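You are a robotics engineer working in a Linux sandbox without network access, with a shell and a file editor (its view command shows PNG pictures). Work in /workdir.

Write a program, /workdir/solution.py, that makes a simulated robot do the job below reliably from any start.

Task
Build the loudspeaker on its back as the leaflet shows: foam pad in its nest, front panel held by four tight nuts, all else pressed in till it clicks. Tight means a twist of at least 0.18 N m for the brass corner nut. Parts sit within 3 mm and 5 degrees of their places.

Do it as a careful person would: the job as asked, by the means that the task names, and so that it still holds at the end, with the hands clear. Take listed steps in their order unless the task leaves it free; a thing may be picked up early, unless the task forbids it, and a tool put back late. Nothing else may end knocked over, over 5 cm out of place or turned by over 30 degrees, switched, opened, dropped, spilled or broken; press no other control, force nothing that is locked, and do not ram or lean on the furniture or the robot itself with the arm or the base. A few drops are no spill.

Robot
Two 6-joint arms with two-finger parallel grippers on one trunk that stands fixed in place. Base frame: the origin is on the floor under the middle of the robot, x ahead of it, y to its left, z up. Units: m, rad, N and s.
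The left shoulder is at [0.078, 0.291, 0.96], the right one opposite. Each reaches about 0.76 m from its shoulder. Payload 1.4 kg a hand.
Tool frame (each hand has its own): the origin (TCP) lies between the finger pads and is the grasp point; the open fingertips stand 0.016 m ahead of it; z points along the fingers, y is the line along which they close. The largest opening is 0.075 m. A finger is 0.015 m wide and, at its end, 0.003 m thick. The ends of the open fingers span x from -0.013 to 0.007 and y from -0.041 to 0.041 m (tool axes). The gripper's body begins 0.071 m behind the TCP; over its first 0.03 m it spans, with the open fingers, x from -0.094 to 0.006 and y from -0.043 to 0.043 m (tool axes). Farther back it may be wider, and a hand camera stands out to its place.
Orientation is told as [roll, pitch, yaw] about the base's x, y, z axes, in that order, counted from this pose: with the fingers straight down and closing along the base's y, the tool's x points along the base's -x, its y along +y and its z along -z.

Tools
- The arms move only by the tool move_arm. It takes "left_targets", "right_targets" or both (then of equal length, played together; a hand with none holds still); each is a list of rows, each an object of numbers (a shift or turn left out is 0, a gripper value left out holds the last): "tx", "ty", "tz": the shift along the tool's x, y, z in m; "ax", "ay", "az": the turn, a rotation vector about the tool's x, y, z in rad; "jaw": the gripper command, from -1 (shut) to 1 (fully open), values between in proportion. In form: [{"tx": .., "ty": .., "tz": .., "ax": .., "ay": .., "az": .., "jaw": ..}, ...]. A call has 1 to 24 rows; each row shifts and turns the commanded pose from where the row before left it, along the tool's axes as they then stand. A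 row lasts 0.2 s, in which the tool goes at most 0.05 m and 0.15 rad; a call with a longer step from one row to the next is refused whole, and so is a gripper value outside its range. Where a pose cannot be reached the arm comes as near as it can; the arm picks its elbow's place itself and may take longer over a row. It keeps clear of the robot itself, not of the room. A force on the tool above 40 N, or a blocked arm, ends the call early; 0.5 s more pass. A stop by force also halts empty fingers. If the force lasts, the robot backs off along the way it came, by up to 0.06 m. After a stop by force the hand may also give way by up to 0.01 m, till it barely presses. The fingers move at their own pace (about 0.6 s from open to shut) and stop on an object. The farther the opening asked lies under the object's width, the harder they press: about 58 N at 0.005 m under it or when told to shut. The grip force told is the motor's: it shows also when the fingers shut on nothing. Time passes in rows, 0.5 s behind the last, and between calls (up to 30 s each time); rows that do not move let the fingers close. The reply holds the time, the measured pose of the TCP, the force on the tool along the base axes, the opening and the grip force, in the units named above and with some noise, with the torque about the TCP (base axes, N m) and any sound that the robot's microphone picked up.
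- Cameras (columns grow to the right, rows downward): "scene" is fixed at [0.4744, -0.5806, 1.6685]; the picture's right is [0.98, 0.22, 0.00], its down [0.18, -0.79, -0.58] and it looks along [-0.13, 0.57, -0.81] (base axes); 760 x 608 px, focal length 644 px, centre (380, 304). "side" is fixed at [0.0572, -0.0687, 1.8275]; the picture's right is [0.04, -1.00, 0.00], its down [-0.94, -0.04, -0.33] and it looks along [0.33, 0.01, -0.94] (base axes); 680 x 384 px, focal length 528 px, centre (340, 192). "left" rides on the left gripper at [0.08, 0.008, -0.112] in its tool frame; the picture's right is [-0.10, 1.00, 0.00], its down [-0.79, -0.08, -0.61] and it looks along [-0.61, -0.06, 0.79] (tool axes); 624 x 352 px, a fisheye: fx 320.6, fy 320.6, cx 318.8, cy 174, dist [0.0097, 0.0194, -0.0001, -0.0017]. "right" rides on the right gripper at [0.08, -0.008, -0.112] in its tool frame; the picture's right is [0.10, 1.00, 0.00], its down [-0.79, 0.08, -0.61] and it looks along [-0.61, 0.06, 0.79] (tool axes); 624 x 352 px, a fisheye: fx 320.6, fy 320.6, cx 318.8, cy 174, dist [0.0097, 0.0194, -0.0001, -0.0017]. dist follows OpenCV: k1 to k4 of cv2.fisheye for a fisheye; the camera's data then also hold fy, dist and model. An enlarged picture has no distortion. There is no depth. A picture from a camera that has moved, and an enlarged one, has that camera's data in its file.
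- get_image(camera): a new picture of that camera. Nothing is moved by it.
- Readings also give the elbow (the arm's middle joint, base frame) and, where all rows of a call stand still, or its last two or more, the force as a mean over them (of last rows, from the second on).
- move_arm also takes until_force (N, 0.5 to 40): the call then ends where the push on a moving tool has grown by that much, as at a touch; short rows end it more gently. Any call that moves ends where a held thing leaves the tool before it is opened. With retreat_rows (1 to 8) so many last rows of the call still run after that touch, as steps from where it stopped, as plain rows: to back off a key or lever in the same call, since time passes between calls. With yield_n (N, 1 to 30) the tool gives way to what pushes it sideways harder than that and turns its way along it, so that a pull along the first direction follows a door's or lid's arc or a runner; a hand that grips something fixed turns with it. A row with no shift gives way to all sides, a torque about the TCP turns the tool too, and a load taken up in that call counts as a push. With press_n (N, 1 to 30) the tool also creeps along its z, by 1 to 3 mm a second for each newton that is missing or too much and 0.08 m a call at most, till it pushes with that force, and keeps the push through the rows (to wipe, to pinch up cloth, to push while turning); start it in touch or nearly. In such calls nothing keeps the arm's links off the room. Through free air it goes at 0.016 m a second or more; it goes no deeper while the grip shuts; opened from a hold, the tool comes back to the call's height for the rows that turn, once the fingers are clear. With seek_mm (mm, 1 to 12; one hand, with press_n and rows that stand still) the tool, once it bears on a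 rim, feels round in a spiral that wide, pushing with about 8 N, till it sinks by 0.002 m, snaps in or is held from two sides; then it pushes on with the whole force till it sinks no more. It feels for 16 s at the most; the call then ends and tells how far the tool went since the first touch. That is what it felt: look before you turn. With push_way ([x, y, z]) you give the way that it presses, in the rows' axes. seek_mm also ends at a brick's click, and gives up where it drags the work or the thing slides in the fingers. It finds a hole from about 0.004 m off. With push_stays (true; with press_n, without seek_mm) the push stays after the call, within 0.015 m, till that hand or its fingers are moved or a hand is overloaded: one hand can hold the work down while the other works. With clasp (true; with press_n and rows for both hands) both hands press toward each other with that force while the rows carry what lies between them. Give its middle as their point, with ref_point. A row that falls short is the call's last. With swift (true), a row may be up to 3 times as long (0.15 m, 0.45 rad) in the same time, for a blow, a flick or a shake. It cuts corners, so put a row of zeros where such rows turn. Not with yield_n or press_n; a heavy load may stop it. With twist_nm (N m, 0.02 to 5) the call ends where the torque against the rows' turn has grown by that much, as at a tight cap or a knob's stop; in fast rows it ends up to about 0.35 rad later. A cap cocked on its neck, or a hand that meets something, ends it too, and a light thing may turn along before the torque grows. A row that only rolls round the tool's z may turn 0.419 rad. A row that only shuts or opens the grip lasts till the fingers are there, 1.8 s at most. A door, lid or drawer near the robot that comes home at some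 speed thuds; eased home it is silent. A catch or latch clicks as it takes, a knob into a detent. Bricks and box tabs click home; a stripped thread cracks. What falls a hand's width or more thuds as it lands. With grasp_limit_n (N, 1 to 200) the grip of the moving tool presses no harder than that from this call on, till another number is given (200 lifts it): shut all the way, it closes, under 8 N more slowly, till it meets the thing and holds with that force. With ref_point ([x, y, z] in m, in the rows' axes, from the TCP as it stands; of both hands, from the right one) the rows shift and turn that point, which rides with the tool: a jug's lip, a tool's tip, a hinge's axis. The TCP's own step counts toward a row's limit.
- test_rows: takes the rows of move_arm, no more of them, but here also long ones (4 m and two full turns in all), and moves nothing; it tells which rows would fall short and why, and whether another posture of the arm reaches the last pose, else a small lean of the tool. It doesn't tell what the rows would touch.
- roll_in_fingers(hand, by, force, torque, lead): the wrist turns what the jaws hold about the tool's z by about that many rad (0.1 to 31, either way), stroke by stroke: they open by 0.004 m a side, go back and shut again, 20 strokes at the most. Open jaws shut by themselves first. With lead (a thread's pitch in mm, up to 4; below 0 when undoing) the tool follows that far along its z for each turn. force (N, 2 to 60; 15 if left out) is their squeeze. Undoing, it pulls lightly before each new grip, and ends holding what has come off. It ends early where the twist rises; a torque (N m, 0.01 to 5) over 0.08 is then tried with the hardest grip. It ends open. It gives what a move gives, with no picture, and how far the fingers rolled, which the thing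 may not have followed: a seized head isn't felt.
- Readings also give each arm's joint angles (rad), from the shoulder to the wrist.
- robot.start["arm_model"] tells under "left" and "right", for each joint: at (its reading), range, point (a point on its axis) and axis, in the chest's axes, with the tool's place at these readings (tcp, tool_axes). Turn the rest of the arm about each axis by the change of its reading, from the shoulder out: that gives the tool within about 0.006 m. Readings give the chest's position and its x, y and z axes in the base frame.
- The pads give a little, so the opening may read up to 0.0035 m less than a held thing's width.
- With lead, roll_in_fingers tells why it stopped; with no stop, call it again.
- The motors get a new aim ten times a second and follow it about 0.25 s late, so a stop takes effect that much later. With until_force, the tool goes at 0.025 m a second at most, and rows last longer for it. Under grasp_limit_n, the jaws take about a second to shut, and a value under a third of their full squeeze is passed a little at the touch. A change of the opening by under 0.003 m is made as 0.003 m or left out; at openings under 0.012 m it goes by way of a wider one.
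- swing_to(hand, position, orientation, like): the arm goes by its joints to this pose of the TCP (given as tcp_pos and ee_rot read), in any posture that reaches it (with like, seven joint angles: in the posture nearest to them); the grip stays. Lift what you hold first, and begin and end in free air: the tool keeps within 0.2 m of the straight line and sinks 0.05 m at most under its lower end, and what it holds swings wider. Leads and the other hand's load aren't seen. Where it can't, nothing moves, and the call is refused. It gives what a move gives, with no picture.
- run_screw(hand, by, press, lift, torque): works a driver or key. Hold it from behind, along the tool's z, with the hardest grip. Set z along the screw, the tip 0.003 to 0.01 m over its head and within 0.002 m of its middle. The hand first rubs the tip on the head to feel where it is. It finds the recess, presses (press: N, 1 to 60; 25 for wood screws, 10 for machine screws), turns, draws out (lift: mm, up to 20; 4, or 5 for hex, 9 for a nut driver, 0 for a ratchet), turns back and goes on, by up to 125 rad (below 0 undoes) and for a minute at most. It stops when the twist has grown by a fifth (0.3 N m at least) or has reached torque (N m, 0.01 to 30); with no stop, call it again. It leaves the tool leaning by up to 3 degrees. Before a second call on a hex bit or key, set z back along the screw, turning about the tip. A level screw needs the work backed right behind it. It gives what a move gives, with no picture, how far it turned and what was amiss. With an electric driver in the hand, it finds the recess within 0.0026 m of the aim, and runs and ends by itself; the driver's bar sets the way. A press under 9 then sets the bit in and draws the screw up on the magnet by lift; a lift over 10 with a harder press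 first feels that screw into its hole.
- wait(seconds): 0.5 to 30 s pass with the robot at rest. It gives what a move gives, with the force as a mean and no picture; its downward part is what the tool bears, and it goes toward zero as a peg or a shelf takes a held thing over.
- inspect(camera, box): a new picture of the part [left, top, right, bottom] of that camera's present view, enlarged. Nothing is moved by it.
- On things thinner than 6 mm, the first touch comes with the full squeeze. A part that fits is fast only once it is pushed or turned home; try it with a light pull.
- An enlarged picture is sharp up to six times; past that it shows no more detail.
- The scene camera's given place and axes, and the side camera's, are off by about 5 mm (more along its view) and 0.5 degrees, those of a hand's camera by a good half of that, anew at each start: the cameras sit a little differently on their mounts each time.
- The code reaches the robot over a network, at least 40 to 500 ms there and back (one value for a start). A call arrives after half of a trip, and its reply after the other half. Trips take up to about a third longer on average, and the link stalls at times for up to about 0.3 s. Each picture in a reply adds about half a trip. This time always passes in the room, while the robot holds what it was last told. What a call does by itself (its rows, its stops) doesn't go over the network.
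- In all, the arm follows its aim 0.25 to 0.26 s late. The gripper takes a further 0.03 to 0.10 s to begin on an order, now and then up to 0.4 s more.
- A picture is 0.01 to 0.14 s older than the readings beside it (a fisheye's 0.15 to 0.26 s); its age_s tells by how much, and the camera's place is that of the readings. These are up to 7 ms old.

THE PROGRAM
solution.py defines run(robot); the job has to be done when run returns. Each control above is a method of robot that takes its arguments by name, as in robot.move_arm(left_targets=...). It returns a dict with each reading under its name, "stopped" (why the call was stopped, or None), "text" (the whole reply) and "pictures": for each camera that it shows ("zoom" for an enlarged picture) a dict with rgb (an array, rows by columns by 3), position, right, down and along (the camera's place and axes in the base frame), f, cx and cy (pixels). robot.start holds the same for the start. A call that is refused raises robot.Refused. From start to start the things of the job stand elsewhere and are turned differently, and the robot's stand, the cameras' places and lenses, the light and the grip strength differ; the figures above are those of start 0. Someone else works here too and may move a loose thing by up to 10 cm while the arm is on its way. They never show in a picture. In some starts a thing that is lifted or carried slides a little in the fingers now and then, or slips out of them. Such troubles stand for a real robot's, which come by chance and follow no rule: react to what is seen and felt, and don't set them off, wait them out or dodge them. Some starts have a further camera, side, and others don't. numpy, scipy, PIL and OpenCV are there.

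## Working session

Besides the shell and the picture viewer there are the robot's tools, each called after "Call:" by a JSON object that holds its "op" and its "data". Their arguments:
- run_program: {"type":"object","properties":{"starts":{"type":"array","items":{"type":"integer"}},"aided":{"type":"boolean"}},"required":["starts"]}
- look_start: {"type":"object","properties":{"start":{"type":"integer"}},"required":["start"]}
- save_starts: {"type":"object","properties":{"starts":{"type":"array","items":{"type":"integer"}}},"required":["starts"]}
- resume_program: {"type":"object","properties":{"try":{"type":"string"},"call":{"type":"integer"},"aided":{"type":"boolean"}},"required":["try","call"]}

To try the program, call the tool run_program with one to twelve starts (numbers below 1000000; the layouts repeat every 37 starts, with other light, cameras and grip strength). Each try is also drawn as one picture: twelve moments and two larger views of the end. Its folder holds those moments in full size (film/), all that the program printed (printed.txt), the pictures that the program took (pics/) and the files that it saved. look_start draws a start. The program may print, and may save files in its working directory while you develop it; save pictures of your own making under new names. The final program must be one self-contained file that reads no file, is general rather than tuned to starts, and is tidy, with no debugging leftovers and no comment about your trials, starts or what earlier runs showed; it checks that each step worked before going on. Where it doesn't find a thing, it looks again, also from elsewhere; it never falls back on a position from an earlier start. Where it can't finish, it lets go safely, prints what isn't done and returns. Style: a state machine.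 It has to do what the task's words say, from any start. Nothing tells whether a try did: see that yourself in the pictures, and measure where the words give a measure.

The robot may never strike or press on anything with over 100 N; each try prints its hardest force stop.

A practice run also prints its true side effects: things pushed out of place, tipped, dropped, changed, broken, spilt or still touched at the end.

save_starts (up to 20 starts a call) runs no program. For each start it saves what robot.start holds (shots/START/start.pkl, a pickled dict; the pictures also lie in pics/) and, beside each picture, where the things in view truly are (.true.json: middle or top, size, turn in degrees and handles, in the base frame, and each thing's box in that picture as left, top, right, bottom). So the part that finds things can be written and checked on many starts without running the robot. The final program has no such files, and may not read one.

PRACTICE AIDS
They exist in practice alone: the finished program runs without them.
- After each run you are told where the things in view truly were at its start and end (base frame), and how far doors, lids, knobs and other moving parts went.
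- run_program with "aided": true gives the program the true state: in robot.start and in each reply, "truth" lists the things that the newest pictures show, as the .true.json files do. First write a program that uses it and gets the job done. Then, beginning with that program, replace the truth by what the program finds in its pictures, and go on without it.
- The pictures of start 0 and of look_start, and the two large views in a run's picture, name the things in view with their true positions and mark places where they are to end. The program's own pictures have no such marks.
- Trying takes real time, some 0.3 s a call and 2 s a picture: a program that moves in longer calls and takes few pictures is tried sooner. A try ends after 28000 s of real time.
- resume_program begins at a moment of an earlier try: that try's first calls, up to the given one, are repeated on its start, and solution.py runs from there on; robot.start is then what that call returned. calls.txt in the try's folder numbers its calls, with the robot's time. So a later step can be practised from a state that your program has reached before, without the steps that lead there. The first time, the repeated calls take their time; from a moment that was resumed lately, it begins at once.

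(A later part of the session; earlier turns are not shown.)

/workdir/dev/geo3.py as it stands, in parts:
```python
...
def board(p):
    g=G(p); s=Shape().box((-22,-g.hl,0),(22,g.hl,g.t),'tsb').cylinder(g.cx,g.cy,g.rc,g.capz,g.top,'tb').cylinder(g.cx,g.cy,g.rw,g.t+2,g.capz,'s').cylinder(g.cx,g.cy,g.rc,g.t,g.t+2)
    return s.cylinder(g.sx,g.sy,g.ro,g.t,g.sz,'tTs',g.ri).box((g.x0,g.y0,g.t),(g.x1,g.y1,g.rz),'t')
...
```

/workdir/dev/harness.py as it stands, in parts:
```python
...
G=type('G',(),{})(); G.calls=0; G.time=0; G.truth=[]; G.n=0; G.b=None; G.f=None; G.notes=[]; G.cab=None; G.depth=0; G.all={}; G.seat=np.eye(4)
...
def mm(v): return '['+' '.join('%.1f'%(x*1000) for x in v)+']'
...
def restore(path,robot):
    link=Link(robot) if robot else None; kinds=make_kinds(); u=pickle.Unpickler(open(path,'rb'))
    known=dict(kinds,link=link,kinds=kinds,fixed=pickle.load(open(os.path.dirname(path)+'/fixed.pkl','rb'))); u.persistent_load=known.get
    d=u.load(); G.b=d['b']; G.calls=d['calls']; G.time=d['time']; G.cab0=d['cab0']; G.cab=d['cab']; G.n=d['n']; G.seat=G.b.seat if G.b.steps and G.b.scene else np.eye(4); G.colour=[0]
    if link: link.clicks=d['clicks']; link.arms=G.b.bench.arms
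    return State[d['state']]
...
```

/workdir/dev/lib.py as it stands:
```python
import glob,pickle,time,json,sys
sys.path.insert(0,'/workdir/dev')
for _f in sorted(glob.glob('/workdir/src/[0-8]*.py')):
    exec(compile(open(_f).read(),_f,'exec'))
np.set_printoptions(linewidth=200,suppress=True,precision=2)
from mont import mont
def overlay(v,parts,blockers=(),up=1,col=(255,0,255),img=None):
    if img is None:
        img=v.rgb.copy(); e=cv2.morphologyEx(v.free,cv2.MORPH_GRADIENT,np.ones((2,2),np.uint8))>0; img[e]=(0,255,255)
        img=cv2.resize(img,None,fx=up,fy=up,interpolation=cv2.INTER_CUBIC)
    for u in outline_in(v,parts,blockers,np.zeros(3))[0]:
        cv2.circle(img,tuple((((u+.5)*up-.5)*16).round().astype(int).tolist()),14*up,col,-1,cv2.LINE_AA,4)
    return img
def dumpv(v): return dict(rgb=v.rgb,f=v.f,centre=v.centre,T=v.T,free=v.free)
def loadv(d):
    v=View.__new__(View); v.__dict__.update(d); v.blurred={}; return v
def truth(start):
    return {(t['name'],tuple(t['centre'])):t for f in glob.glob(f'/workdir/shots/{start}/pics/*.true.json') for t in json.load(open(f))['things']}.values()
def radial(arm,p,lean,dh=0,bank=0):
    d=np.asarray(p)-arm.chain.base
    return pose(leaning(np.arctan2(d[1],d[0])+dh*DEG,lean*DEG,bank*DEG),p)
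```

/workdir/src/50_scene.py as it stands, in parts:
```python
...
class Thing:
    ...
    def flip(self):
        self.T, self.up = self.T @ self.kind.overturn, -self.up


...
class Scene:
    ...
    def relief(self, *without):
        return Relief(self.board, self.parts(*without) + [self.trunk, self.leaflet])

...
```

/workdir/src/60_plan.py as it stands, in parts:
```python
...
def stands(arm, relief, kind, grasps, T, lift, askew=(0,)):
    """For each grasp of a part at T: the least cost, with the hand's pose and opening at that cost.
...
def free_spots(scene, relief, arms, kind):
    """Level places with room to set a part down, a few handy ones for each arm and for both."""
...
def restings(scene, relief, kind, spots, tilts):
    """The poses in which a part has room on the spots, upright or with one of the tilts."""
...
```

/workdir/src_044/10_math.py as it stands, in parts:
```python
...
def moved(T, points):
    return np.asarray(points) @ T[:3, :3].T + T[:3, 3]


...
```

```bash
cd /workdir; cat src/50_scene.py; cat dev/t19.py
```

```text
# ---------------------------------------------------------------- what stands where, and how to hold it

Grasps = namedtuple("Grasps", "G width cost")
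Press = namedtuple("Press", "point opening ahead")
PAD_POINTS = [(-1, 6), (-1, 10), (2, 12), (-4, 12)]
PAD, FINGERTIP = np.array([0, 0, 10]) * MM, np.array([6.5, 0, 16]) * MM


def pinches(points, headings, leans, width, cost=0.0, lowest=-np.inf):
    """Tool poses that put a point of the pads on a point of the part; `lowest` bounds the fingertips from below."""
    rows = np.array([(*p, h, lean, *pad) for p in points for h in headings for lean in leans for pad in PAD_POINTS], float)
    R = leaning(*(rows[:, 3:5].T * DEG))
    p = rows[:, :3] - np.einsum("nij,nj->ni", R[..., [0, 2]], rows[:, 5:])
    keep = (p[:, 2:] + R[:, 2, [0, 2]] @ np.array([(-6.5, 6.5), (14, 16)])).min(1) >= lowest
    return Grasps(pose(R, p * MM)[keep], np.full(keep.sum(), width * MM), cost + 0.06 * (rows[keep, 6] - 6))


def joined(*grasps):
    return Grasps(*(np.concatenate(column) for column in zip(*grasps)))


class Kind:
    """A sort of part. Lengths go in as mm.

    turns: it looks the same after 1/turns of a turn about its axis (0: after any turn)
    entry: how far above its seat it first meets it;  short: how far above its seat it is let go
    hover: from how much higher than its entry it is lined up
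    lying: the tilt of its axis when it lies on its side, as it usually does
    tumbles: how else it may lie after a fall, as turns about its x and y;  righting: the grasps to set it upright then
    press: a point of its top, and with what opening and how far ahead of that point the fingertips press it home
    """

    def __init__(self, name, shape, turns, grasps=None, entry=0.0, short=0.0, lying=0.0, weight=0.0, grip=200.0,
                 clicks=True, press=None, hover=12, tumbles=(), righting=None):
        self.name, self.shape, self.turns, self.grasps = name, shape, turns, grasps
        self.entry, self.short, self.hover, self.lying = entry * MM, short * MM, hover * MM, lying * DEG
        self.weight, self.grip, self.clicks, self.soft = weight, grip, clicks, grip < 10
        self.tumbles, self.righting = [np.array([x, y, 0]) * DEG for x, y in tumbles], righting or grasps
        self.press = press and Press(*(np.array(value) * MM for value in press))
        self.corners = shape.corners()
        self.middle = np.array([0, 0, self.corners[:, 2].max() / 2])
        self.overturn = pose(turn(X * np.pi), 2 * self.middle)
        self.reach = np.linalg.norm(self.corners[:, :2], axis=1).max()
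        self.size = np.linalg.norm(self.corners - self.middle, axis=1).max()
        self.zoom = "close" if self.size < 0.04 else "normal" if self.size < 0.1 else "wide"
        self.skin = np.vstack([self.corners] + [grid(*np.linspace(a[:2], b[:2], 9).T, a[2:])
                                                for solid, a, b, _ in shape.solids if solid == "box"])

    def spins(self):
        count = self.turns or 24
        return spin(np.arange(count) * 2 * np.pi / count)


def make_kinds():
    leans, any_lean, all_round = range(-35, 56, 5), range(-135, 136, 5), range(-180, 180, 5)

    def on_axis(heights, width, leans=leans, **options):
        return pinches([(0, 0, z) for z in heights], (0,), leans, width, **options)

    def by_ends(length):
        grasps = on_axis((0,), length, (0,), cost=3.0)
        return [grasps._replace(G=pose(turn(X * angle * DEG), Z * length / 2 * MM) @ grasps.G) for angle in (90, -90)]

    web = np.degrees(np.arctan2(44, 73))
    panel = joined(
        pinches([(30, 0, 5)], (90, -90), leans, 46.5, lowest=-7),
        pinches([(-36, 56.5, 5), (-36, -56.5, 5)], (0, 180), leans, 27, 0.8, lowest=-7),
        pinches([(-94.5, 0, 5)], (90, -90), leans, 31, 3.0, lowest=-7),
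        *(pinches([(13.6, 29.9 * j, 5)], (web * j + 90, web * j - 90), leans, 30, 0.4, lowest=-7) for j in (1, -1)))
    crossover = pinches([(0, 16, 21)], range(0, 360, 10), leans, 28, lowest=11)
    overturned = joined(pinches([(0, 16, 21)], range(0, 360, 90), range(-55, 76, 5), 28, lowest=11),
                        pinches([(0, 0, 2), (0, 16, 2)], (90, -90), all_round, 44, 1.0),
                        pinches([(0, 0, 2)], (0, 180), all_round, 70, 6.0))
    foam = pinches([(x, 0, 17) for x in (-12, 0, 12)], (0, 180), leans, 50, lowest=8)
    capacitor = joined(on_axis((10, 16, 21, 26), 16, any_lean), *by_ends(32))
    tube = joined(on_axis((10, 16), 24, any_lean), on_axis((34,), 30, any_lean), *by_ends(39))
    ring = pinches([(0, 46.5 * j, z) for j in (1, -1) for z in (6.5, 8)], (0,), leans, 9, lowest=2)
    return {kind.name: kind for kind in (
        Kind("cabinet", cabinet_shape(), 1),
        Kind("crossover", crossover_shape(), 1, crossover, entry=6, weight=0.8, press=((0, 9, 28), 0, 0),
             tumbles=[(0, 108), (0, -108), (-101, 0), (147, 0), (180, 0)], righting=overturned),
        Kind("capacitor", capacitor_shape(), 0, capacitor, entry=6.3, lying=90, press=((0, 0, 32), 0, 0)),
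        Kind("foam", foam_shape(), 2, foam, entry=7, grip=6, clicks=False, press=((0, 0, 26), 25, 0)),
        Kind("panel", panel_shape(), 1, panel, entry=STUD_TOP - RIM, weight=2.5, clicks=False, press=((25, 0, 9), 40, 0)),
        Kind("nut", nut_shape(), 0, on_axis((7, 9), 22.5, lowest=2), entry=STUD_TOP - FACE, short=6, weight=0.3, grip=30,
             clicks=False, hover=30, tumbles=[(0, 90)], righting=on_axis((5.5, 8), 22.5, any_lean)),
        Kind("tube", tube_shape(), 0, tube, entry=30, short=12, lying=84.3, grip=30, press=((0, 0, 39), 21.5, 0)),
        Kind("tweeter", tweeter_shape(), 0, on_axis((21, 23), 44, lowest=17), entry=15, weight=1.0,
             press=((0, 0, 25), 32, 0), tumbles=[(0, 66), (0, 85), (0, 155), (0, 180)], righting=on_axis((20,), 44, all_round)),
        Kind("woofer", woofer_shape(), 0, on_axis((51, 54), 22, lowest=45.5), entry=7.3, weight=4.5,
             press=((0, 0, 65), 0, 0), hover=46, tumbles=[(0, 60)]),
        Kind("ring", ring_shape(), 0, ring, entry=2, short=1, press=((0, 0, 9), 75, 21)))}


# The leaflet's steps in their order: a kind of part and its seat in the cabinet (mm).
LEAFLET = ([("crossover", (52, 0, FLOOR)), ("capacitor", (52, -19, 13.7)), ("foam", (-45, 0, FLOOR)), ("panel", (0, 0, RIM))]
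           + [("nut", (*STUDS[i], FACE)) for i in (2, 0, 3, 1)] + [("tube", (37, y, 63)) for y in (-44, 44)]
           + [("tweeter", (70, 0, 78)), ("woofer", (-36, 0, 51.7)), ("ring", (-36, 0, 97.5))])


class Thing:
    """A part on the table. `seated`: it has gone into the cabinet; `up`: the evidence that its top end is truly its top."""

    def __init__(self, kind, T, seated=False):
        self.kind, self.T, self.seated, self.up = kind, T, seated, 0.0
        self.failures = self.misses = 0

    @property
    def part(self):
        return self.kind.shape, self.T

    @property
    def middle(self):
        return moved(self.T, self.kind.middle)

    def update(self, T):
        """Takes a new pose; of those that look the same, the one nearest to the old."""
        if self.kind.name == "capacitor" and T[:3, 2] @ self.T[:3, 2] < 0:
            T = T @ self.kind.overturn
        if self.kind.turns:
            self.T = max(T @ self.kind.spins(), key=lambda same: same[:3, 0] @ self.T[:3, 0])
        else:
            self.T = pose(swing(self.T[:3, 2], T[:3, 2]) @ self.T[:3, :3], T[:3, 3])

    def flip(self):
        self.T, self.up = self.T @ self.kind.overturn, -self.up


class Relief:
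    """The heights of everything on the table, to tell how clear of it a hand is."""
    ORIGIN, SIZE, MARGINS, UNIT, THINNEST = np.array([0, -0.7]), (850, 1400), (0, 2, 4, 7, 12, 18), 1e-4, 0.01

    def __init__(self, board, parts):
        self.ground = np.full(self.SIZE, (board[2, 3] - BOARD_THICKNESS * MM) / self.UNIT, np.int16)
        self.stamp(self.ground, Shape().box((*BOARD_HALF, -10), (-BOARD_HALF[0], -BOARD_HALF[1], 0)), board)
        self.layers, self.leeway = [np.zeros(self.SIZE, np.int16)], 0.0
        for shape, T in parts:
            self.stamp(self.layers[0], shape, T)
        for inner, outer in zip(self.MARGINS, self.MARGINS[1:]):
            disc = cv2.getStructuringElement(cv2.MORPH_ELLIPSE, (2 * (outer - inner) + 1,) * 2)
            self.layers.append(cv2.dilate(self.layers[-1], disc))

    def cells(self, points):
        return np.clip(((points[..., :2] - self.ORIGIN) / MM + 0.5).astype(int), 0, np.array(self.SIZE) - 1)

    def stamp(self, heights, shape, T):
        for corners, holes in shape.hulls():
            corners = moved(T, corners)
            middle = corners.mean(0)
            corners += (corners - middle) * [1, 1, 0] * max(self.THINNEST / np.ptp(corners[:, :2], axis=0).max() - 1, 0)
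            cells = self.cells(corners)
            low, high = cells.min(0), cells.max(0) + 1
            mask = np.zeros(high - low, np.uint8)
            cv2.fillConvexPoly(mask, cv2.convexHull((cells - low)[:, ::-1].astype(np.int32)), 1)
            for x, y, r in holes if abs(T[2, 2]) > 0.99 else ():
                centre = self.cells(moved(T, [x, y, 0])) - low
                cv2.circle(mask, (int(centre[1]), int(centre[0])), int(r / MM), 0, -1)
            patch, top = heights[low[0]:high[0], low[1]:high[1]], corners[:, 2].max()
            if abs(T[2, 2]) < 0.998:
                faces, places = ConvexHull(corners).equations, (np.argwhere(mask) + low) * MM + self.ORIGIN
                faces = faces[faces[:, 2] > 0.6]
                top = (-(places @ faces[:, :2].T + faces[:, 3]) / faces[:, 2]).min(1, initial=top)
            patch[mask > 0] = np.maximum(patch[mask > 0], top / self.UNIT)

    def height(self, points, layer=0):
        i, j = np.moveaxis(self.cells(np.asarray(points)), -1, 0)
        return np.maximum(self.ground[i, j], self.layers[layer][i, j]) * self.UNIT

    def clearance(self, poses, points):
        """For each pose: how far the points stay from the things, and how far above the table or board."""
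        result = np.zeros((2, len(poses)))
        for first in range(0, len(poses), 200):
            some = poses[first:first + 200]
            world = points @ np.swapaxes(some[:, :3, :3], 1, 2) + some[:, None, :3, 3]
            index, z = self.cells(world) @ (self.SIZE[1], 1), world[..., 2]
            clear = np.max([np.minimum(z - layer.take(index) * self.UNIT, (margin + 0.5) * MM)
                            for margin, layer in zip(self.MARGINS, self.layers)], 0)
            result[:, first:first + 200] = clear.min(1), (z - self.ground.take(index) * self.UNIT).min(1)
        return result + self.leeway


class Scene:
    def __init__(self, kinds, board):
        self.kinds, self.board, self.board_shape = kinds, board, board_shape()
        self.cabinet = Thing(kinds["cabinet"], board, seated=True)
        self.panel = Thing(kinds["panel"], board @ shift(np.array(PANEL_REST) * MM))
        self.things = [self.cabinet, self.panel]
        self.trunk, self.leaflet = (trunk_shape(), np.eye(4)), (leaflet_shape(), board)

    def loose(self, name):
        return [thing for thing in self.things if thing.kind.name == name and not thing.seated]

    def add(self, thing):
        if thing.kind is self.panel.kind:
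            self.panel = thing
        self.things.append(thing)

    def in_wood(self, points, kind):
        """Whether a nut seen at these points would be a peg or a rail of the board, which look much like it."""
        height = Relief(self.board, [(self.board_shape, self.board)]).height(points, 1)
        return (height > np.maximum(points[..., 2] - 0.008, self.board[2, 3] + 0.005)) & (kind.name == "nut")

    def hemmed_in(self, thing):
        """Whether a part lies between the cabinet's first place and the robot."""
        x, y, _ = moved(inv(self.board), thing.middle)
        return x < -0.11 and abs(y) < 0.13

    def under(self, point, kind):
        """The place on the ground under a point."""
        return np.r_[point[:2], self.ground(point, kind)]

    @property
    def assembly(self):
        return [thing for thing in self.things if thing.seated]

    def move_assembly(self, T):
        """Sets the cabinet, with all that is in it, level on the board at about T."""
        move = shift(T[0, 3], T[1, 3], self.board[2, 3]) @ spin(yaw_of(T)) @ np.linalg.inv(self.cabinet.T)
        for thing in self.assembly:
            thing.T = move @ thing.T

    def parts(self, *without):
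        return [thing.part for thing in self.things if thing not in without] + [(self.board_shape, self.board)]

    def relief(self, *without):
        return Relief(self.board, self.parts(*without) + [self.trunk, self.leaflet])

    def ground(self, points, kind=None):
        """The height of the surface that a part would rest on at each point."""
        surfaces = [(self.board, BOARD_HALF, 0)]
        if kind is self.panel.kind:
            surfaces += [(self.board, BOARD_HALF, PANEL_REST[2]), (self.cabinet.T, (110, 70), RIM)]
        elif kind is not self.cabinet.kind:
            surfaces += [(self.cabinet.T, (110, 70), FLOOR), (self.panel.T, (110, 70), FACE - RIM)]
            surfaces += [(thing.T, (27, 40), 6) for thing in self.assembly if thing.kind.name == "crossover"]
        height = np.full(np.shape(points)[:-1], self.board[2, 3] - BOARD_THICKNESS * MM)
        for T, half, top in surfaces:
            over = (np.abs(moved(inv(T), points)[..., :2]) < np.array(half) * MM).all(-1)
            height = np.where(over, np.maximum(height, T[2, 3] + top * MM), height)
        return height

    def dropped(self, kind, T, tilted=False):
        """The part lowered till it rests on the ground under its middle or, if tilted, under any corner."""
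        corners = moved(T, kind.corners)
        return shift(0, 0, (self.ground(corners if tilted else moved(T, kind.middle), kind) - corners[:, 2]).max()) @ T
from harness import *
import sys
ck=sorted(glob.glob('/workdir/runs/044_start%s/ck*.pkl'%sys.argv[1]))[2]
restore(ck,None); b=G.b; S=b.scene
for a in b.bench.arms:
    place=PARKED*[1,a.sign,1]; print([round(float(a.calibration.rough_joints(pose(leaning(np.arctan2(*(place-a.chain.base)[1::-1]),l*DEG),place))[1]),2) for l in (5,15,25)])
for name in sys.argv[2:]:
    t=S.loose(name)[0]; T0=t.T; m=t.middle
    for tilt in t.kind.tumbles[:2]:
        out=[]
        for yaw in (0,90,200):
            t.T=S.dropped(t.kind,shift(m)@spin(yaw*DEG)@pose(turn(tilt))@shift(-t.kind.middle)); c=time.process_time()
            try: mv,f=plan_move(S,b.bench.arms,t,b.seat); out.append('%.1f %s>%s t%.0f %.0fs'%(mv.cost,hl(mv.pick.T),hl(mv.place.T),np.degrees(tilt_of(mv.place.T@inv(mv.G))),time.process_time()-c))
            except NoWay: out.append('NOWAY %.0fs'%(time.process_time()-c))
        print(name,np.degrees(tilt[:2]),' | '.join(out),flush=True)
    t.T=T0
print(resource.getrusage(0).ru_maxrss/1024)
```

```bash
cd /workdir; cat dev/harness.py; cat dev/sl; ls runs/046_start93 | head -30
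```

```text
"""dev wrapper: logs, overlays, checkpoints."""
import lib, traceback, os, io, resource
from lib import *
G=type('G',(),{})(); G.calls=0; G.time=0; G.truth=[]; G.n=0; G.b=None; G.f=None; G.notes=[]; G.cab=None; G.depth=0; G.all={}; G.seat=np.eye(4)
def log(*a):
    if G.f is None: G.f=open('log.txt','a')
    print(*a,file=G.f,flush=True)
def mm(v): return '['+' '.join('%.1f'%(x*1000) for x in v)+']'
def hl(T):
    h=np.degrees(np.arctan2(-T[0,1],T[1,1])); f=spin(-h*DEG)[:3,:3]@T[:3,2]; return '%.0f/%.0f/%.0f'%(h,np.degrees(np.arctan2(f[0],-f[2])),np.degrees(np.arcsin(T[2,1])))
def wrapm(cls,name):
    def deco(fn):
        old=getattr(cls,name); setattr(cls,name,lambda *a,**k: fn(old,*a,**k))
    return deco
def save(view,parts,tag,blockers=()):
    G.n+=1; cv2.imwrite('my%03d_%s.jpg'%(G.n,tag),overlay(view,parts,blockers)[...,::-1],[cv2.IMWRITE_JPEG_QUALITY,80])
    pickle.dump(dict(png=cv2.imencode('.jpg',view.rgb,[cv2.IMWRITE_JPEG_QUALITY,97])[1],free=cv2.imencode('.png',view.free)[1],f=view.f,centre=view.centre,T=view.T,things=[(t.kind.name,t.T,t.seated) for t in G.b.scene.things],board=G.b.scene.board,index=G.b.scene.things.index(G.b.thing) if G.b.thing in G.b.scene.things else -1,truth=G.truth),open('v%03d.pkl'%G.n,'wb'))
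    return '#%d'%G.n
LONG={'foam':'pad','crossover':'crossover board'}
def true_of(thing):
    """truth of the thing, relative to the estimate (both relative to the cabinet)"""
    S=G.b.scene; c=[t for t in G.truth if t['name'].endswith(LONG.get(thing.kind.name,thing.kind.name))]
    if not c or G.cab is None: return ''
    off=S.board[:3,3]-np.r_[G.cab0[:2],.7705]
    t=min(c,key=lambda t:np.linalg.norm(t['centre']+off-thing.middle))
    return 'err %s y%.0f t%s'%(mm(t['centre']+off-thing.middle),t['yaw'],t['tilt'])+(' at %s'%mm(np.array(t['centre'])-np.r_[G.cab['centre'][:2],.7705]) if G.state in('CHECK','STANCE','TIGHTEN','PRESS') else '')
@wrapm(Link,'__call__')
def _(old,self,control,**k):
    r=old(self,control,**k); G.calls+=1; G.time=r.get('time',G.time)
    if r.get('pictures') and 'truth' in r:
        G.all.update({(t['name'],tuple(np.round(np.array(t['centre'])*100))):t for t in r['truth']})
        G.truth=r['truth']; G.cab=([t for t in G.truth if 'cabinet' in t['name']] or [G.cab])[0]
    extra=[l for l in r['text'].split('\n') if not l.startswith(('left','right','chest','time'))] if control in('move_arm','swing_to','wait') else []
    extra=[l for l in extra if not l.startswith('stops so far')]
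    if extra: log('      !',G.calls,' | '.join(extra)[:260])
    return r
@wrapm(Arm,'look')
def _(old,self,*a,**k):
    G.view=old(self,*a,**k); return G.view
@wrapm(Arm,'learn_from')
def _(old,self,view,marks):
    T=view.T; ok=old(self,view,marks); log('   cal',self.side,ok,mm(gap(T,view.T))); return ok
@wrapm(Arm,'find_fingers')
def _(old,self,views):
    ok=old(self,views); log('   fingers',self.side,ok,mm(gap(np.eye(4),self.grip_frame))); return ok
@wrapm(Arm,'trim')
def _(old,self,point,goal,*a,**k):
    c=G.calls; e=moved(self.T,point)-goal; old(self,point,goal,*a,**k); log('   trim',hl(self.T),mm(e),'->',mm(moved(self.T,point)-goal),G.calls-c,'calls')
def rel(arm,point): return mm(moved(arm.T,point)-G.seat[:3,3])
@wrapm(Arm,'lower')
def _(old,self,point,depth): old(self,point,depth); log('   lower',rel(self,point))
@wrapm(Arm,'rub')
def _(old,self,point,move,angle,force,drag):
    p=moved(self.T,point); old(self,point,move,angle,force,drag); log('   rub',mm(p+move-G.seat[:3,3]),'d%.1f'%drag,'->',rel(self,point),'Fz',self.force[2])
@wrapm(Arm,'push')
def _(old,self,point,force): old(self,point,force); log('   push',force,rel(self,point),self.force)
@wrapm(Arm,'set_opening')
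def _(old,self,o,**k): old(self,o,**k); log('   jaw %.0f -> %.1f'%(o*1000,self.opening*1000))
@wrapm(Arm,'play')
def _(old,self,*a,**k):
    try: old(self,*a,**k)
    finally:
        if 'swift' in k or k.get('pace')==.6: log('   %s'%('turn %.2f'%k['twist_nm'] if 'twist_nm' in k else 'back' if 'swift' in k else 'tighten'),hl(self.T),rel(self,np.array([0,0,.011])),'w %.1f'%(self.opening*1000),'F',self.force,'Mz %+.3f'%self.torque[2],'lag',mm(self.aim-self.q))
def wrapf(name):
    def deco(fn):
        old=getattr(lib,name); setattr(lib,name,lambda *a,**k: fn(old,*a,**k))
    return deco
@wrapf('fit')
def _(old,*a,**k): G.fit=old(*a,**k); return G.fit
@wrapf('fit_hard')
def _(old,*a,**k): G.fit=old(*a,**k); return G.fit
@wrapf('find_board')
def _(old,*a): r=old(*a); log('   board %.2f'%r[0],None if r[1] is None else (r[1][:3,3]*1000,np.degrees(yaw_of(r[1])))); return r
@wrapf('search')
def _(old,views,scene,kind,*a):
    r=old(views,scene,kind,*a); log('   search',kind.name,len(views),*['%.2f%s'%(s,mm(moved(inv(scene.board)@T,kind.middle))) for T,s in r[:6]]); return r
@wrapf('likeness')
def _(old,*a): G.colour=old(*a); return G.colour
@wrapf('silver_end')
def _(old,*a): r=old(*a); log('   silver %.2f'%r); return r
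@wrapf('track')
def _(old,view,thing,blockers,*a):
    r=old(view,thing,blockers,*a); G.track=r; return r
@wrapf('refine')
def _(old,*a,**k): G.refine=old(*a,**k); return G.refine
def packv(v): return dict(jpg=cv2.imencode('.jpg',v.rgb,[cv2.IMWRITE_JPEG_QUALITY,96,cv2.IMWRITE_JPEG_SAMPLING_FACTOR,cv2.IMWRITE_JPEG_SAMPLING_FACTOR_444])[1],free=cv2.imencode('.png',v.free)[1],f=v.f,centre=v.centre,T=v.T)
@wrapm(Bench,'take_stock')
def _(old,self,views,wanted):
    pickle.dump(dict(views=[packv(v) for v in views],wanted=wanted,board=self.scene.board,things=[(t.kind.name,t.T,t.seated) for t in self.scene.things],truth=list(G.all.values()),cab0=G.cab0),open('stock%04d.pkl'%G.calls,'wb'))
    c=time.process_time(); old(self,views,wanted); log('   stock cpu %.0f'%(time.process_time()-c))
@wrapm(Bench,'note')
def _(old,self,thing,found,view):
    T=thing.T@shift(thing.kind.middle); ok=old(self,thing,found,view); d=gap(T,thing.T@shift(thing.kind.middle))
    log('   see',thing.kind.name,self.arm.side[0],hl(self.arm.T),'%.2f'%found.score,'moved',mm(d[:3]),'%.1fdeg'%np.degrees(np.linalg.norm(d[3:])),'tilt %.0f'%np.degrees(tilt_of(thing.T)),true_of(thing),save(view,[(thing.kind.shape,thing.T if found.T is None else found.T)],thing.kind.name,self.scene.parts(thing))); return ok
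@wrapm(Bench,'sight_held')
def _(old,self,arm):
    H=arm.H@shift(arm.held.kind.middle); old(self,arm)
    if not arm.held.kind.soft: log('   held %.2f'%G.track.score,mm(gap(H,arm.H@shift(arm.held.kind.middle))),'w %.1f'%(arm.opening*1000),true_of(arm.held),save(G.view,[arm.held.part],'held'))
@wrapm(Bench,'sight_cabinet')
def _(old,self,arm,point,*a):
    T0=self.scene.cabinet.T; parts=[t.part for t in self.scene.assembly]
    try: T=old(self,arm,point,*a)
    except Trouble: log('   cabinet FAILED %.2f'%G.fit.score,save(G.view,parts,'cabfail')); raise
    m=T@inv(T0); log('   cabinet %.2f/%d'%(G.fit.score,G.fit.count),mm(moved(m,point)-point),mm(rotvec(m[:3,:3])),'total',mm(gap(self.scene.board,T)[[0,1,5]]),'true',mm(np.r_[np.array(G.cab['centre'][:2])-G.cab0[:2],G.cab['yaw']*DEG]) if G.cab else '',save(G.view,[(s,m@P) for s,P in parts],'cab',self.scene.parts(*self.scene.assembly))); return T
@wrapm(Bench,'sight_stud')
def _(old,self,arm,seat):
    r=old(self,arm,seat); log('   stud %.2f/%d'%(G.fit.score,G.fit.count),mm((r-seat)[:3,3])); return r
@wrapm(Bench,'sight_landing')
def _(old,self,arm,place):
    off,seen=old(self,arm,place); log('   landed %.2f'%G.refine.score,'off [%.2f %.2f %.1f]'%tuple(off*1000),'tilt %.1f'%np.degrees(tilt_of(G.refine.T)),'Fz',arm.force[2],save(G.view,[(arm.held.kind.shape,G.refine.T)],'landed')); return off,seen
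@wrapm(Arm,'touch_down')
def _(old,self,q,point):
    old(self,q,point); log('   peck',hl(self.T),rel(self,point),'lag',mm(self.aim-self.q))
@wrapm(Builder,'sight_seat')
def _(old,self,arm): G.seat=old(self,arm); return G.seat
@wrapm(Builder,'sight_nut')
def _(old,self,arm):
    seat,h=old(self,arm); G.seat=shift(seat)
    log('   nut %.2f height %.1f'%(G.refine.score,-99 if h is None else h*1000),true_of(self.thing),save(G.view,[(self.thing.kind.shape,G.refine.T)],'nut')); return seat,h
@wrapm(Builder,'stance')
def _(old,self):
    s=old(self); k=self.step.stroke; log('   stroke',k.arm.side,np.degrees(k[2:7]).round(),'drift',mm(k.drift[0]),mm(k.drift[1])); return s
@wrapm(Arm,'haul')
def _(old,self,T,way,force):
    f=old(self,T,way,force); log('   haul %.1f'%force,mm(gap(self.T,T)),'F',self.force); return f
@wrapm(Builder,'work_in')
def _(old,self,seat,*a):
    old(self,seat,*a); log('   in',rel(self.move.arm,self.move.arm.H[:3,3]))
@wrapm(Builder,'plan')
def _(old,self):
    s=old(self); m=self.move
    if s is State.PICK: log('   plan',self.thing.kind.name,m.arm.side,'%.1f'%m.cost,'final' if self.final else 'relay to '+mm((inv(self.scene.board)@m.place.T)[:3,3]),hl(m.pick.T),hl(m.place.T),'G',mm(m.G[:3,3]),'open',mm([m.pick.opening,m.place.opening]))
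    else: log('   plan failed',self.trouble); G.notes.append(self.step.name+':noway')
    return s
class Out(pickle.Pickler):
    def persistent_id(s,o):
        if o is G.b.bench.link: return 'link'
        if o is G.b.bench.fixed: return 'fixed'
        if o is G.b.bench.kinds: return 'kinds'
        if isinstance(o,Kind): return o.name
def checkpoint(state):
    if not os.path.exists('fixed.pkl'): pickle.dump(G.b.bench.fixed,open('fixed.pkl','wb'))
    t,G.b.trouble=G.b.trouble,G.b.trouble if isinstance(G.b.trouble,Trouble) else None
    open('index.txt','a').write('%.3f %s/ck%04d.pkl\n'%(G.time,os.getcwd(),G.calls))
    Out(open('ck%04d.pkl'%G.calls,'wb')).dump(dict(b=G.b,state=state.name,calls=G.calls,time=G.time,clicks=G.b.bench.link.clicks,cab0=G.cab0,cab=G.cab,n=G.n)); G.b.trouble=t
def restore(path,robot):
    link=Link(robot) if robot else None; kinds=make_kinds(); u=pickle.Unpickler(open(path,'rb'))
    known=dict(kinds,link=link,kinds=kinds,fixed=pickle.load(open(os.path.dirname(path)+'/fixed.pkl','rb'))); u.persistent_load=known.get
    d=u.load(); G.b=d['b']; G.calls=d['calls']; G.time=d['time']; G.cab0=d['cab0']; G.cab=d['cab']; G.n=d['n']; G.seat=G.b.seat if G.b.steps and G.b.scene else np.eye(4); G.colour=[0]
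    if link: link.clicks=d['clicks']; link.arms=G.b.bench.arms
    return State[d['state']]
@wrapm(Builder,'enter')
def _(old,self,state):
    if G.stop(self,state): G.stop=lambda *a:False; state=State.FINISH
    G.state=state.name
    if state not in(State.CHOOSE,): log('%s %s c%d t%.0f u%.0f r%.0f'%(state.name,self.step.name if self.steps else '',G.calls,G.time,time.process_time(),time.time()-G.t0))
    checkpoint(state)
    if state is State.SEARCH: G.notes.append(self.step.name+':search')
    try: return old(self,state)
    except Exception as e:
        log('   TROUBLE',repr(e) if isinstance(e,Trouble) else ' / '.join('%s:%d'%(f.name,f.lineno) for f in traceback.extract_tb(e.__traceback__) if 'harness' not in f.filename)+' '+repr(e)); G.notes.append('%s:%s:%s'%(self.step.name if self.steps else '',state.name,type(e).__name__))
        if not isinstance(e,Trouble) or len(G.notes)>G.limit: G.stop=lambda *a:True
        raise
lib.print=log
def main(robot,skip=(),stop=lambda b,s:False,resume=None,limit=6):
    G.stop=stop; G.limit=limit; G.t0=time.time()
    if robot.start['time']>0:
        path=min(((abs(float(l.split()[0])-robot.start['time']),-i,l.split()[1]) for f in glob.glob('/workdir/runs/%s*/index.txt'%resume) for i,l in enumerate(open(f))))[2]
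        state=restore(path,robot); log('RESUMED',path)
    else:
        G.b=Builder(robot); state=State.SURVEY; G.cab=([t for t in robot.start.get('truth',[]) if 'cabinet' in t['name']] or [None])[0]; G.cab0=G.cab and G.cab['centre']; G.colour=[0]
    G.skip=skip
    if skip:
        @wrapm(Builder,'choose')
        def _(old,self):
            while self.steps and (self.step.name in skip or 13-len(self.steps) in skip): self.steps.pop(0)
            return old(self)
    G.b.run(state)
    print('left:',[s.name for s in G.b.steps],'t %.0f cpu %.0f mem %.0f'%(G.time,time.process_time(),resource.getrusage(0).ru_maxrss/1024),*G.notes[:12])
#!/usr/bin/env python3
"""short log: sl RUN_START from_line to_line"""
import sys,re
L=open('/workdir/runs/%s/log.txt'%sys.argv[1]).read().split('\n')[int(sys.argv[2])-1:int(sys.argv[3])]; out=''
for l in L:
    l=l.strip(); w=l.split(); b=re.findall(r'\[([^\]]*)\]',l)
    if not w or re.search(r'stops so far: \d+$',l) or w[0] in('stock','haul','cal') or w[0].endswith(':'): continue
    m=re.match(r'^([A-Z_]+) (\w*) ?c(\d+) t(\d+)',l)
    if m: out+='\n%s c%s '%(m[1],m[3])
    elif w[0]=='rub': out+='r(%s|%s) '%(b[1],w[-1])
    elif w[0]=='cabinet' and b: out+='cab%s(%s) '%(w[1][1:4],b[0])
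    elif w[0]=='push': out+='p%s(%s) '%(w[1],b[0])
    elif w[0]=='see': out+='see %s%s %s t%s e(%s) %s%s '%(w[2],w[3],w[4][1:],w[w.index('tilt')+1],b[1] if len(b)>1 else '',' '.join(x for x in w if re.match(r't\d',x)),w[-1])
    elif w[0]=='held': out+='held%s e(%s) %s%s '%(w[1][1:],b[1] if len(b)>1 else '',w[-2],w[-1])
    elif w[0]=='!': pass
    else: out+=l[:130]+' '
print(out)
calls.txt
ck0000.pkl
ck0052.pkl
ck0055.pkl
ck0065.pkl
ck0091.pkl
ck0103.pkl
ck0112.pkl
ck0121.pkl
ck0125.pkl
ck0137.pkl
ck0146.pkl
ck0150.pkl
ck0162.pkl
ck0171.pkl
ck0175.pkl
ck0185.pkl
ck0192.pkl
ck0196.pkl
ck0208.pkl
ck0215.pkl
ck0219.pkl
ck0229.pkl
ck0236.pkl
ck0240.pkl
ck0250.pkl
ck0257.pkl
ck0261.pkl
ck0271.pkl
ck0278.pkl
```

```bash
cd /workdir/dev; export OMP_NUM_THREADS=1 OPENBLAS_NUM_THREADS=1; grep -n "plan \|^PLAN" ../runs/046_start93/log.txt | head -24
cat > t20.py <<'E'
from harness import *
import sys
print(restore('/workdir/runs/046_start93/ck%04d.pkl'%int(sys.argv[1]),None)); b=G.b; S=b.scene
t=b.thing; kind=t.kind
if t.up<0: t.flip()
print(t.up,t.failures,mm(moved(inv(S.board),t.middle)),t.T[:3,2])
arms=b.bench.arms; relief=S.relief(t); crowded=S.relief()
grasps=kind.grasps
def table(T,up=PICK_LIFT,relief=relief): return [stands(a,relief,kind,grasps,T,up) for a in arms]
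def best(a,b_): return min((h[0]+t_[0]+grasps.cost).min() for h,t_ in zip(a,b_))
start=table(t.T,relief=crowded); start2=table(t.T); goal=table(b.seat,kind.entry+kind.hover)
places=restings(S,relief,kind,free_spots(S,relief,arms,kind),[Y*kind.lying])
for T in places:
    s=table(T); r=best(start,s),best(start2,s),best(s,goal)
    if T[2,2]>.9 or np.isfinite(r[0]): print(mm(moved(inv(S.board)@T,kind.middle)),T[:3,2].round(1),np.round(r,1))
E
python3 t20.py 196
```

```text
35:PLAN crossover c55 t102 u104 r615
36:   plan crossover left 7.1 final -61/25/-0 10/25/0 G [-3.2 15.4 32.7] open [50.0 39.0]
67:PLAN capacitor c103 t179 u106 r768
68:   plan capacitor left 2.4 relay to [-30.0 440.7 9.2] -22/25/0 90/25/0 G [-11.7 0.0 6.7] open [38.0 38.0]
82:PLAN capacitor c125 t222 u114 r839
83:   plan capacitor left 1.4 relay to [-24.3 444.4 9.5] -90/-0/0 -45/0/0 G [12.0 0.0 8.0] open [38.0 38.0]
97:PLAN capacitor c150 t273 u124 r912
98:   plan capacitor left 1.4 relay to [0.1 459.9 9.5] -45/0/-0 -45/0/0 G [12.0 0.0 30.0] open [38.0 38.0]
112:PLAN capacitor c175 t321 u133 r984
113:   plan capacitor left 1.4 relay to [0.1 459.9 9.5] -45/0/1 -45/0/0 G [12.0 0.0 30.0] open [38.0 38.0]
127:PLAN capacitor c196 t364 u141 r1048
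128:   plan capacitor left 1.4 relay to [0.1 459.9 9.5] -44/0/0 -45/0/0 G [12.0 0.0 30.0] open [38.0 38.0]
142:PLAN capacitor c219 t409 u150 r1111
143:   plan capacitor left 1.4 relay to [0.1 459.9 9.5] -45/0/2 -45/0/0 G [12.0 0.0 30.0] open [38.0 38.0]
157:PLAN capacitor c240 t451 u159 r1173
158:   plan capacitor left 1.4 relay to [0.1 459.9 9.5] -45/0/0 -45/0/0 G [12.0 0.0 30.0] open [38.0 38.0]
172:PLAN capacitor c261 t492 u167 r1233
173:   plan capacitor left 1.4 relay to [0.1 459.9 9.5] -45/-0/0 -45/0/0 G [12.0 0.0 30.0] open [38.0 38.0]
187:PLAN capacitor c282 t534 u176 r1294
188:   plan capacitor left 1.4 relay to [0.1 459.9 9.5] -45/0/-0 -45/0/0 G [12.0 0.0 30.0] open [38.0 38.0]
202:PLAN capacitor c303 t575 u184 r1355
203:   plan capacitor left 1.4 relay to [0.1 459.9 9.5] -45/-0/0 -45/0/0 G [12.0 0.0 30.0] open [38.0 38.0]
217:PLAN capacitor c323 t616 u193 r1393
218:   plan capacitor left 1.4 relay to [0.1 459.9 9.5] -45/0/-0 -45/0/0 G [12.0 0.0 30.0] open [38.0 38.0]
State.PICK
2.4936634633874393 0 [6.4 451.0 -4.2] [-0.71  0.7  -0.  ]
[10.0 450.0 5.5] [0. 0. 1.] [inf inf 3.3]
[10.0 450.0 -2.5] [1. 0. 0.] [4.4 3.8 inf]
[10.0 450.0 -2.5] [0.7 0.7 0. ] [4.4 3.8 inf]
[10.0 450.0 -2.5] [0. 1. 0.] [1.4 1.  inf]
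[10.0 450.0 -2.5] [-0.7  0.7  0. ] [1.4 1.  inf]
[10.0 450.0 -2.5] [-1.  0.  0.] [1.4 1.1 inf]
[10.0 450.0 -2.5] [-0.7 -0.7  0. ] [1.4 1.  inf]
[10.0 450.0 -2.5] [-0. -1.  0.] [1.4 1.  inf]
[10.0 450.0 -2.5] [ 0.7 -0.7  0. ] [3.3 3.2 inf]
[-30.0 450.0 5.5] [0. 0. 1.] [inf inf 3.3]
[-30.0 450.0 -2.5] [1. 0. 0.] [4.4 3.8 inf]
[-30.0 450.0 -2.5] [0.7 0.7 0. ] [4.4 3.7 inf]
[-30.0 450.0 -2.5] [0. 1. 0.] [1.4 1.  inf]
[-30.0 450.0 -2.5] [-0.7  0.7  0. ] [1.4 1.  inf]
[-30.0 450.0 -2.5] [-1.  0.  0.] [1.4 1.  inf]
[-30.0 450.0 -2.5] [-0.7 -0.7  0. ] [1.4 1.  inf]
[-30.0 450.0 -2.5] [-0. -1.  0.] [1.4 1.  inf]
[-30.0 450.0 -2.5] [ 0.7 -0.7  0. ] [2.4 2.2 inf]
[-90.0 -440.0 5.5] [0. 0. 1.] [inf inf 1.3]
[-30.0 -130.0 16.0] [0. 0. 1.] [inf inf 1.3]
[-130.0 120.0 16.0] [0. 0. 1.] [inf inf  2.]
[-130.0 80.0 16.0] [0. 0. 1.] [inf inf 2.1]
[-130.0 160.0 16.0] [0. 0. 1.] [inf inf 1.9]
[-130.0 160.0 8.0] [0. 1. 0.] [7.  6.6 inf]
```

```bash
cd /workdir/dev; export OMP_NUM_THREADS=1 OPENBLAS_NUM_THREADS=1
cat >> t20.py <<'E'
print('----')
tabs=[table(T) for T in places]; n=len(places)
C=np.array([[best(a,b_) for b_ in tabs] for a in tabs]); g=np.array([best(a,goal) for a in tabs]); s=np.array([best(start,a) for a in tabs]); s2=np.array([best(start2,a) for a in tabs])
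d=g.copy(); nx=-np.ones(n,int)
for _ in range(5):
    for i in range(n):
        j=(C[i]+d).argmin()
        if C[i,j]+d[j]+4<d[i]: d[i]=C[i,j]+d[j]+4; nx[i]=j
for i,T in enumerate(places): print(i,mm(moved(inv(S.board)@T,kind.middle)),T[:3,2].round(1),'start %.1f %.1f rest %.1f next %d (%.1f)'%(s[i],s2[i],d[i],nx[i],C[i,nx[i]]))
print(S.board[:3,3],t.middle)
E
python3 t20.py 196 | sed -n '/----/,$p'
```

```text
----
0 [10.0 450.0 5.5] [0. 0. 1.] start inf inf rest 3.3 next -1 (inf)
1 [10.0 450.0 -2.5] [1. 0. 0.] start 4.4 3.8 rest 16.6 next 12 (0.9)
2 [10.0 450.0 -2.5] [0.7 0.7 0. ] start 4.4 3.8 rest 12.5 next 0 (5.2)
3 [10.0 450.0 -2.5] [0. 1. 0.] start 1.4 1.0 rest 11.7 next 39 (5.6)
4 [10.0 450.0 -2.5] [-0.7  0.7  0. ] start 1.4 1.0 rest 11.7 next 9 (4.4)
5 [10.0 450.0 -2.5] [-1.  0.  0.] start 1.4 1.1 rest 11.9 next 9 (4.6)
6 [10.0 450.0 -2.5] [-0.7 -0.7  0. ] start 1.4 1.0 rest 11.7 next 9 (4.4)
7 [10.0 450.0 -2.5] [-0. -1.  0.] start 1.4 1.0 rest 16.6 next 12 (0.9)
8 [10.0 450.0 -2.5] [ 0.7 -0.7  0. ] start 3.3 3.2 rest 16.6 next 12 (0.9)
9 [-30.0 450.0 5.5] [0. 0. 1.] start inf inf rest 3.3 next -1 (inf)
10 [-30.0 450.0 -2.5] [1. 0. 0.] start 4.4 3.8 rest 12.5 next 0 (5.1)
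11 [-30.0 450.0 -2.5] [0.7 0.7 0. ] start 4.4 3.7 rest 11.9 next 39 (5.8)
12 [-30.0 450.0 -2.5] [0. 1. 0.] start 1.4 1.0 rest 11.7 next 39 (5.6)
13 [-30.0 450.0 -2.5] [-0.7  0.7  0. ] start 1.4 1.0 rest 11.7 next 39 (5.6)
14 [-30.0 450.0 -2.5] [-1.  0.  0.] start 1.4 1.0 rest 16.6 next 12 (0.9)
15 [-30.0 450.0 -2.5] [-0.7 -0.7  0. ] start 1.4 1.0 rest 11.9 next 9 (4.5)
16 [-30.0 450.0 -2.5] [-0. -1.  0.] start 1.4 1.0 rest 12.3 next 9 (4.9)
17 [-30.0 450.0 -2.5] [ 0.7 -0.7  0. ] start 2.4 2.2 rest 16.6 next 12 (0.9)
18 [-90.0 -440.0 5.5] [0. 0. 1.] start inf inf rest 1.3 next -1 (inf)
19 [-90.0 -440.0 -2.5] [1. 0. 0.] start inf inf rest 15.0 next 24 (1.0)
20 [-90.0 -440.0 -2.5] [0.7 0.7 0. ] start inf inf rest 14.7 next 23 (1.0)
21 [-90.0 -440.0 -2.5] [0. 1. 0.] start inf inf rest 10.9 next 18 (5.5)
22 [-90.0 -440.0 -2.5] [-0.7  0.7  0. ] start inf inf rest 14.7 next 23 (1.0)
23 [-90.0 -440.0 -2.5] [-1.  0.  0.] start inf inf rest 9.7 next 18 (4.4)
24 [-90.0 -440.0 -2.5] [-0.7 -0.7  0. ] start inf inf rest 10.0 next 18 (4.7)
25 [-90.0 -440.0 -2.5] [-0. -1.  0.] start inf inf rest 15.0 next 24 (1.0)
26 [-90.0 -440.0 -2.5] [ 0.7 -0.7  0. ] start inf inf rest 15.0 next 24 (1.0)
27 [-30.0 -130.0 16.0] [0. 0. 1.] start inf inf rest 1.3 next -1 (inf)
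28 [-30.0 -130.0 8.0] [1. 0. 0.] start inf inf rest 15.0 next 24 (1.0)
29 [-30.0 -130.0 8.0] [0.7 0.7 0. ] start inf inf rest 16.4 next 24 (2.4)
30 [-30.0 -130.0 8.0] [0. 1. 0.] start inf inf rest 14.7 next 23 (1.0)
31 [-30.0 -130.0 8.0] [-0.7  0.7  0. ] start inf inf rest 15.0 next 23 (1.3)
32 [-30.0 -130.0 8.0] [-1.  0.  0.] start inf inf rest 14.8 next 23 (1.1)
33 [-30.0 -130.0 8.0] [-0.7 -0.7  0. ] start inf inf rest 9.8 next 18 (4.5)
34 [-30.0 -130.0 8.0] [-0. -1.  0.] start inf inf rest 10.3 next 18 (5.0)
35 [-30.0 -130.0 8.0] [ 0.7 -0.7  0. ] start inf inf rest 15.2 next 24 (1.3)
36 [-130.0 120.0 16.0] [0. 0. 1.] start inf inf rest 2.0 next -1 (inf)
37 [-130.0 120.0 8.0] [0. 1. 0.] start inf inf rest inf next -1 (inf)
38 [-130.0 120.0 8.0] [-0. -1.  0.] start inf inf rest inf next -1 (inf)
39 [-130.0 80.0 16.0] [0. 0. 1.] start inf inf rest 2.1 next -1 (inf)
40 [-130.0 80.0 8.0] [0.7 0.7 0. ] start inf inf rest inf next -1 (inf)
41 [-130.0 80.0 8.0] [0. 1. 0.] start inf inf rest 17.6 next 24 (3.6)
42 [-130.0 80.0 8.0] [-0.7 -0.7  0. ] start inf inf rest inf next -1 (inf)
43 [-130.0 80.0 8.0] [-0. -1.  0.] start inf inf rest 17.4 next 23 (3.7)
44 [-130.0 160.0 16.0] [0. 0. 1.] start inf inf rest 1.9 next -1 (inf)
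45 [-130.0 160.0 8.0] [0. 1. 0.] start 7.0 6.6 rest 21.6 next 21 (6.8)
46 [-130.0 160.0 8.0] [-0. -1.  0.] start inf inf rest 20.5 next 23 (6.8)
[ 0.38 -0.12  0.77] [0.39 0.34 0.77]
```

```bash
cd /workdir/dev; cat pk; sed -n 1,453p ../src/40_arm.py | sed -n '/def touch_down/,/def rub/p'; grep -n "^INSERT nut" ../runs/046_start100/log.txt
```

```text
#!/usr/bin/env python3
"""pecks: pk RUN [kind]"""
import sys,re,glob
for d in sorted(glob.glob('/workdir/runs/%s_start*'%sys.argv[1])):
    for m in re.finditer(r'^INSERT (\w+) c(\d+) t(\d+).*\n((?: .*\n)*)',open(d+'/log.txt').read(),re.M):
        if 'peck' in m[4] and (len(sys.argv)<3 or m[1] in sys.argv[2:]):
            print(d.split('start')[1],m[1][:3],'c'+m[2],re.search(r'peck (\S+)',m[4])[1],' '.join('%s(%.1f %.1f %s)'%(a[1:],float(b),float(c),e) for a,b,c,e in re.findall(r'landed (\S+) off \[(\S+) (\S+) (\S+)\]',m[4])),'rubs',m[4].count('rub'),'click'*('snap' in m[4]),*re.findall(r'TROUBLE (.*)',m[4]))
    def touch_down(self, q, point):
        """Lifts the hand, and lowers it till it bears lightly on what a point of it meets at about the joint angles q.

        The wrist takes a run-up, always from the same side, so that it stops at the same distance from its command.
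        """
        lift, wrist = np.eye(6)[LIFT], np.eye(6)[3] + np.eye(6)[4]
        down = lift / abs(self.rates(point)[2, LIFT])
        high, ready = q - 0.011 * down + self.lead(-lift), q + self.lead(lift + wrist)
        firm = ready + lift * (q + BREAKAWAY - ready)
        self.play([high] * 2 + [high - wrist * (0.025 + self.play_width)] * 2 + [high] + [high + wrist * self.play_width] * 3
                  + [ready - 0.008 * down, ready, firm], rest=2)

    def lower(self, point, depth):
        """Lowers the hand by the shoulder alone, which leaves the wrist at rest."""
        step = np.zeros(6)
        step[LIFT] = -depth / self.rates(point)[2, LIFT]
        self.follow([self.q + step], pace=0.1, free=False)

    def rub(self, point, move, angle, force, drag):
202:INSERT nut c315 t580 u128 r1449
252:INSERT nut c382 t700 u152 r1625
364:INSERT nut c520 t984 u163 r2081
569:INSERT nut c851 t1626 u209 r2810
```

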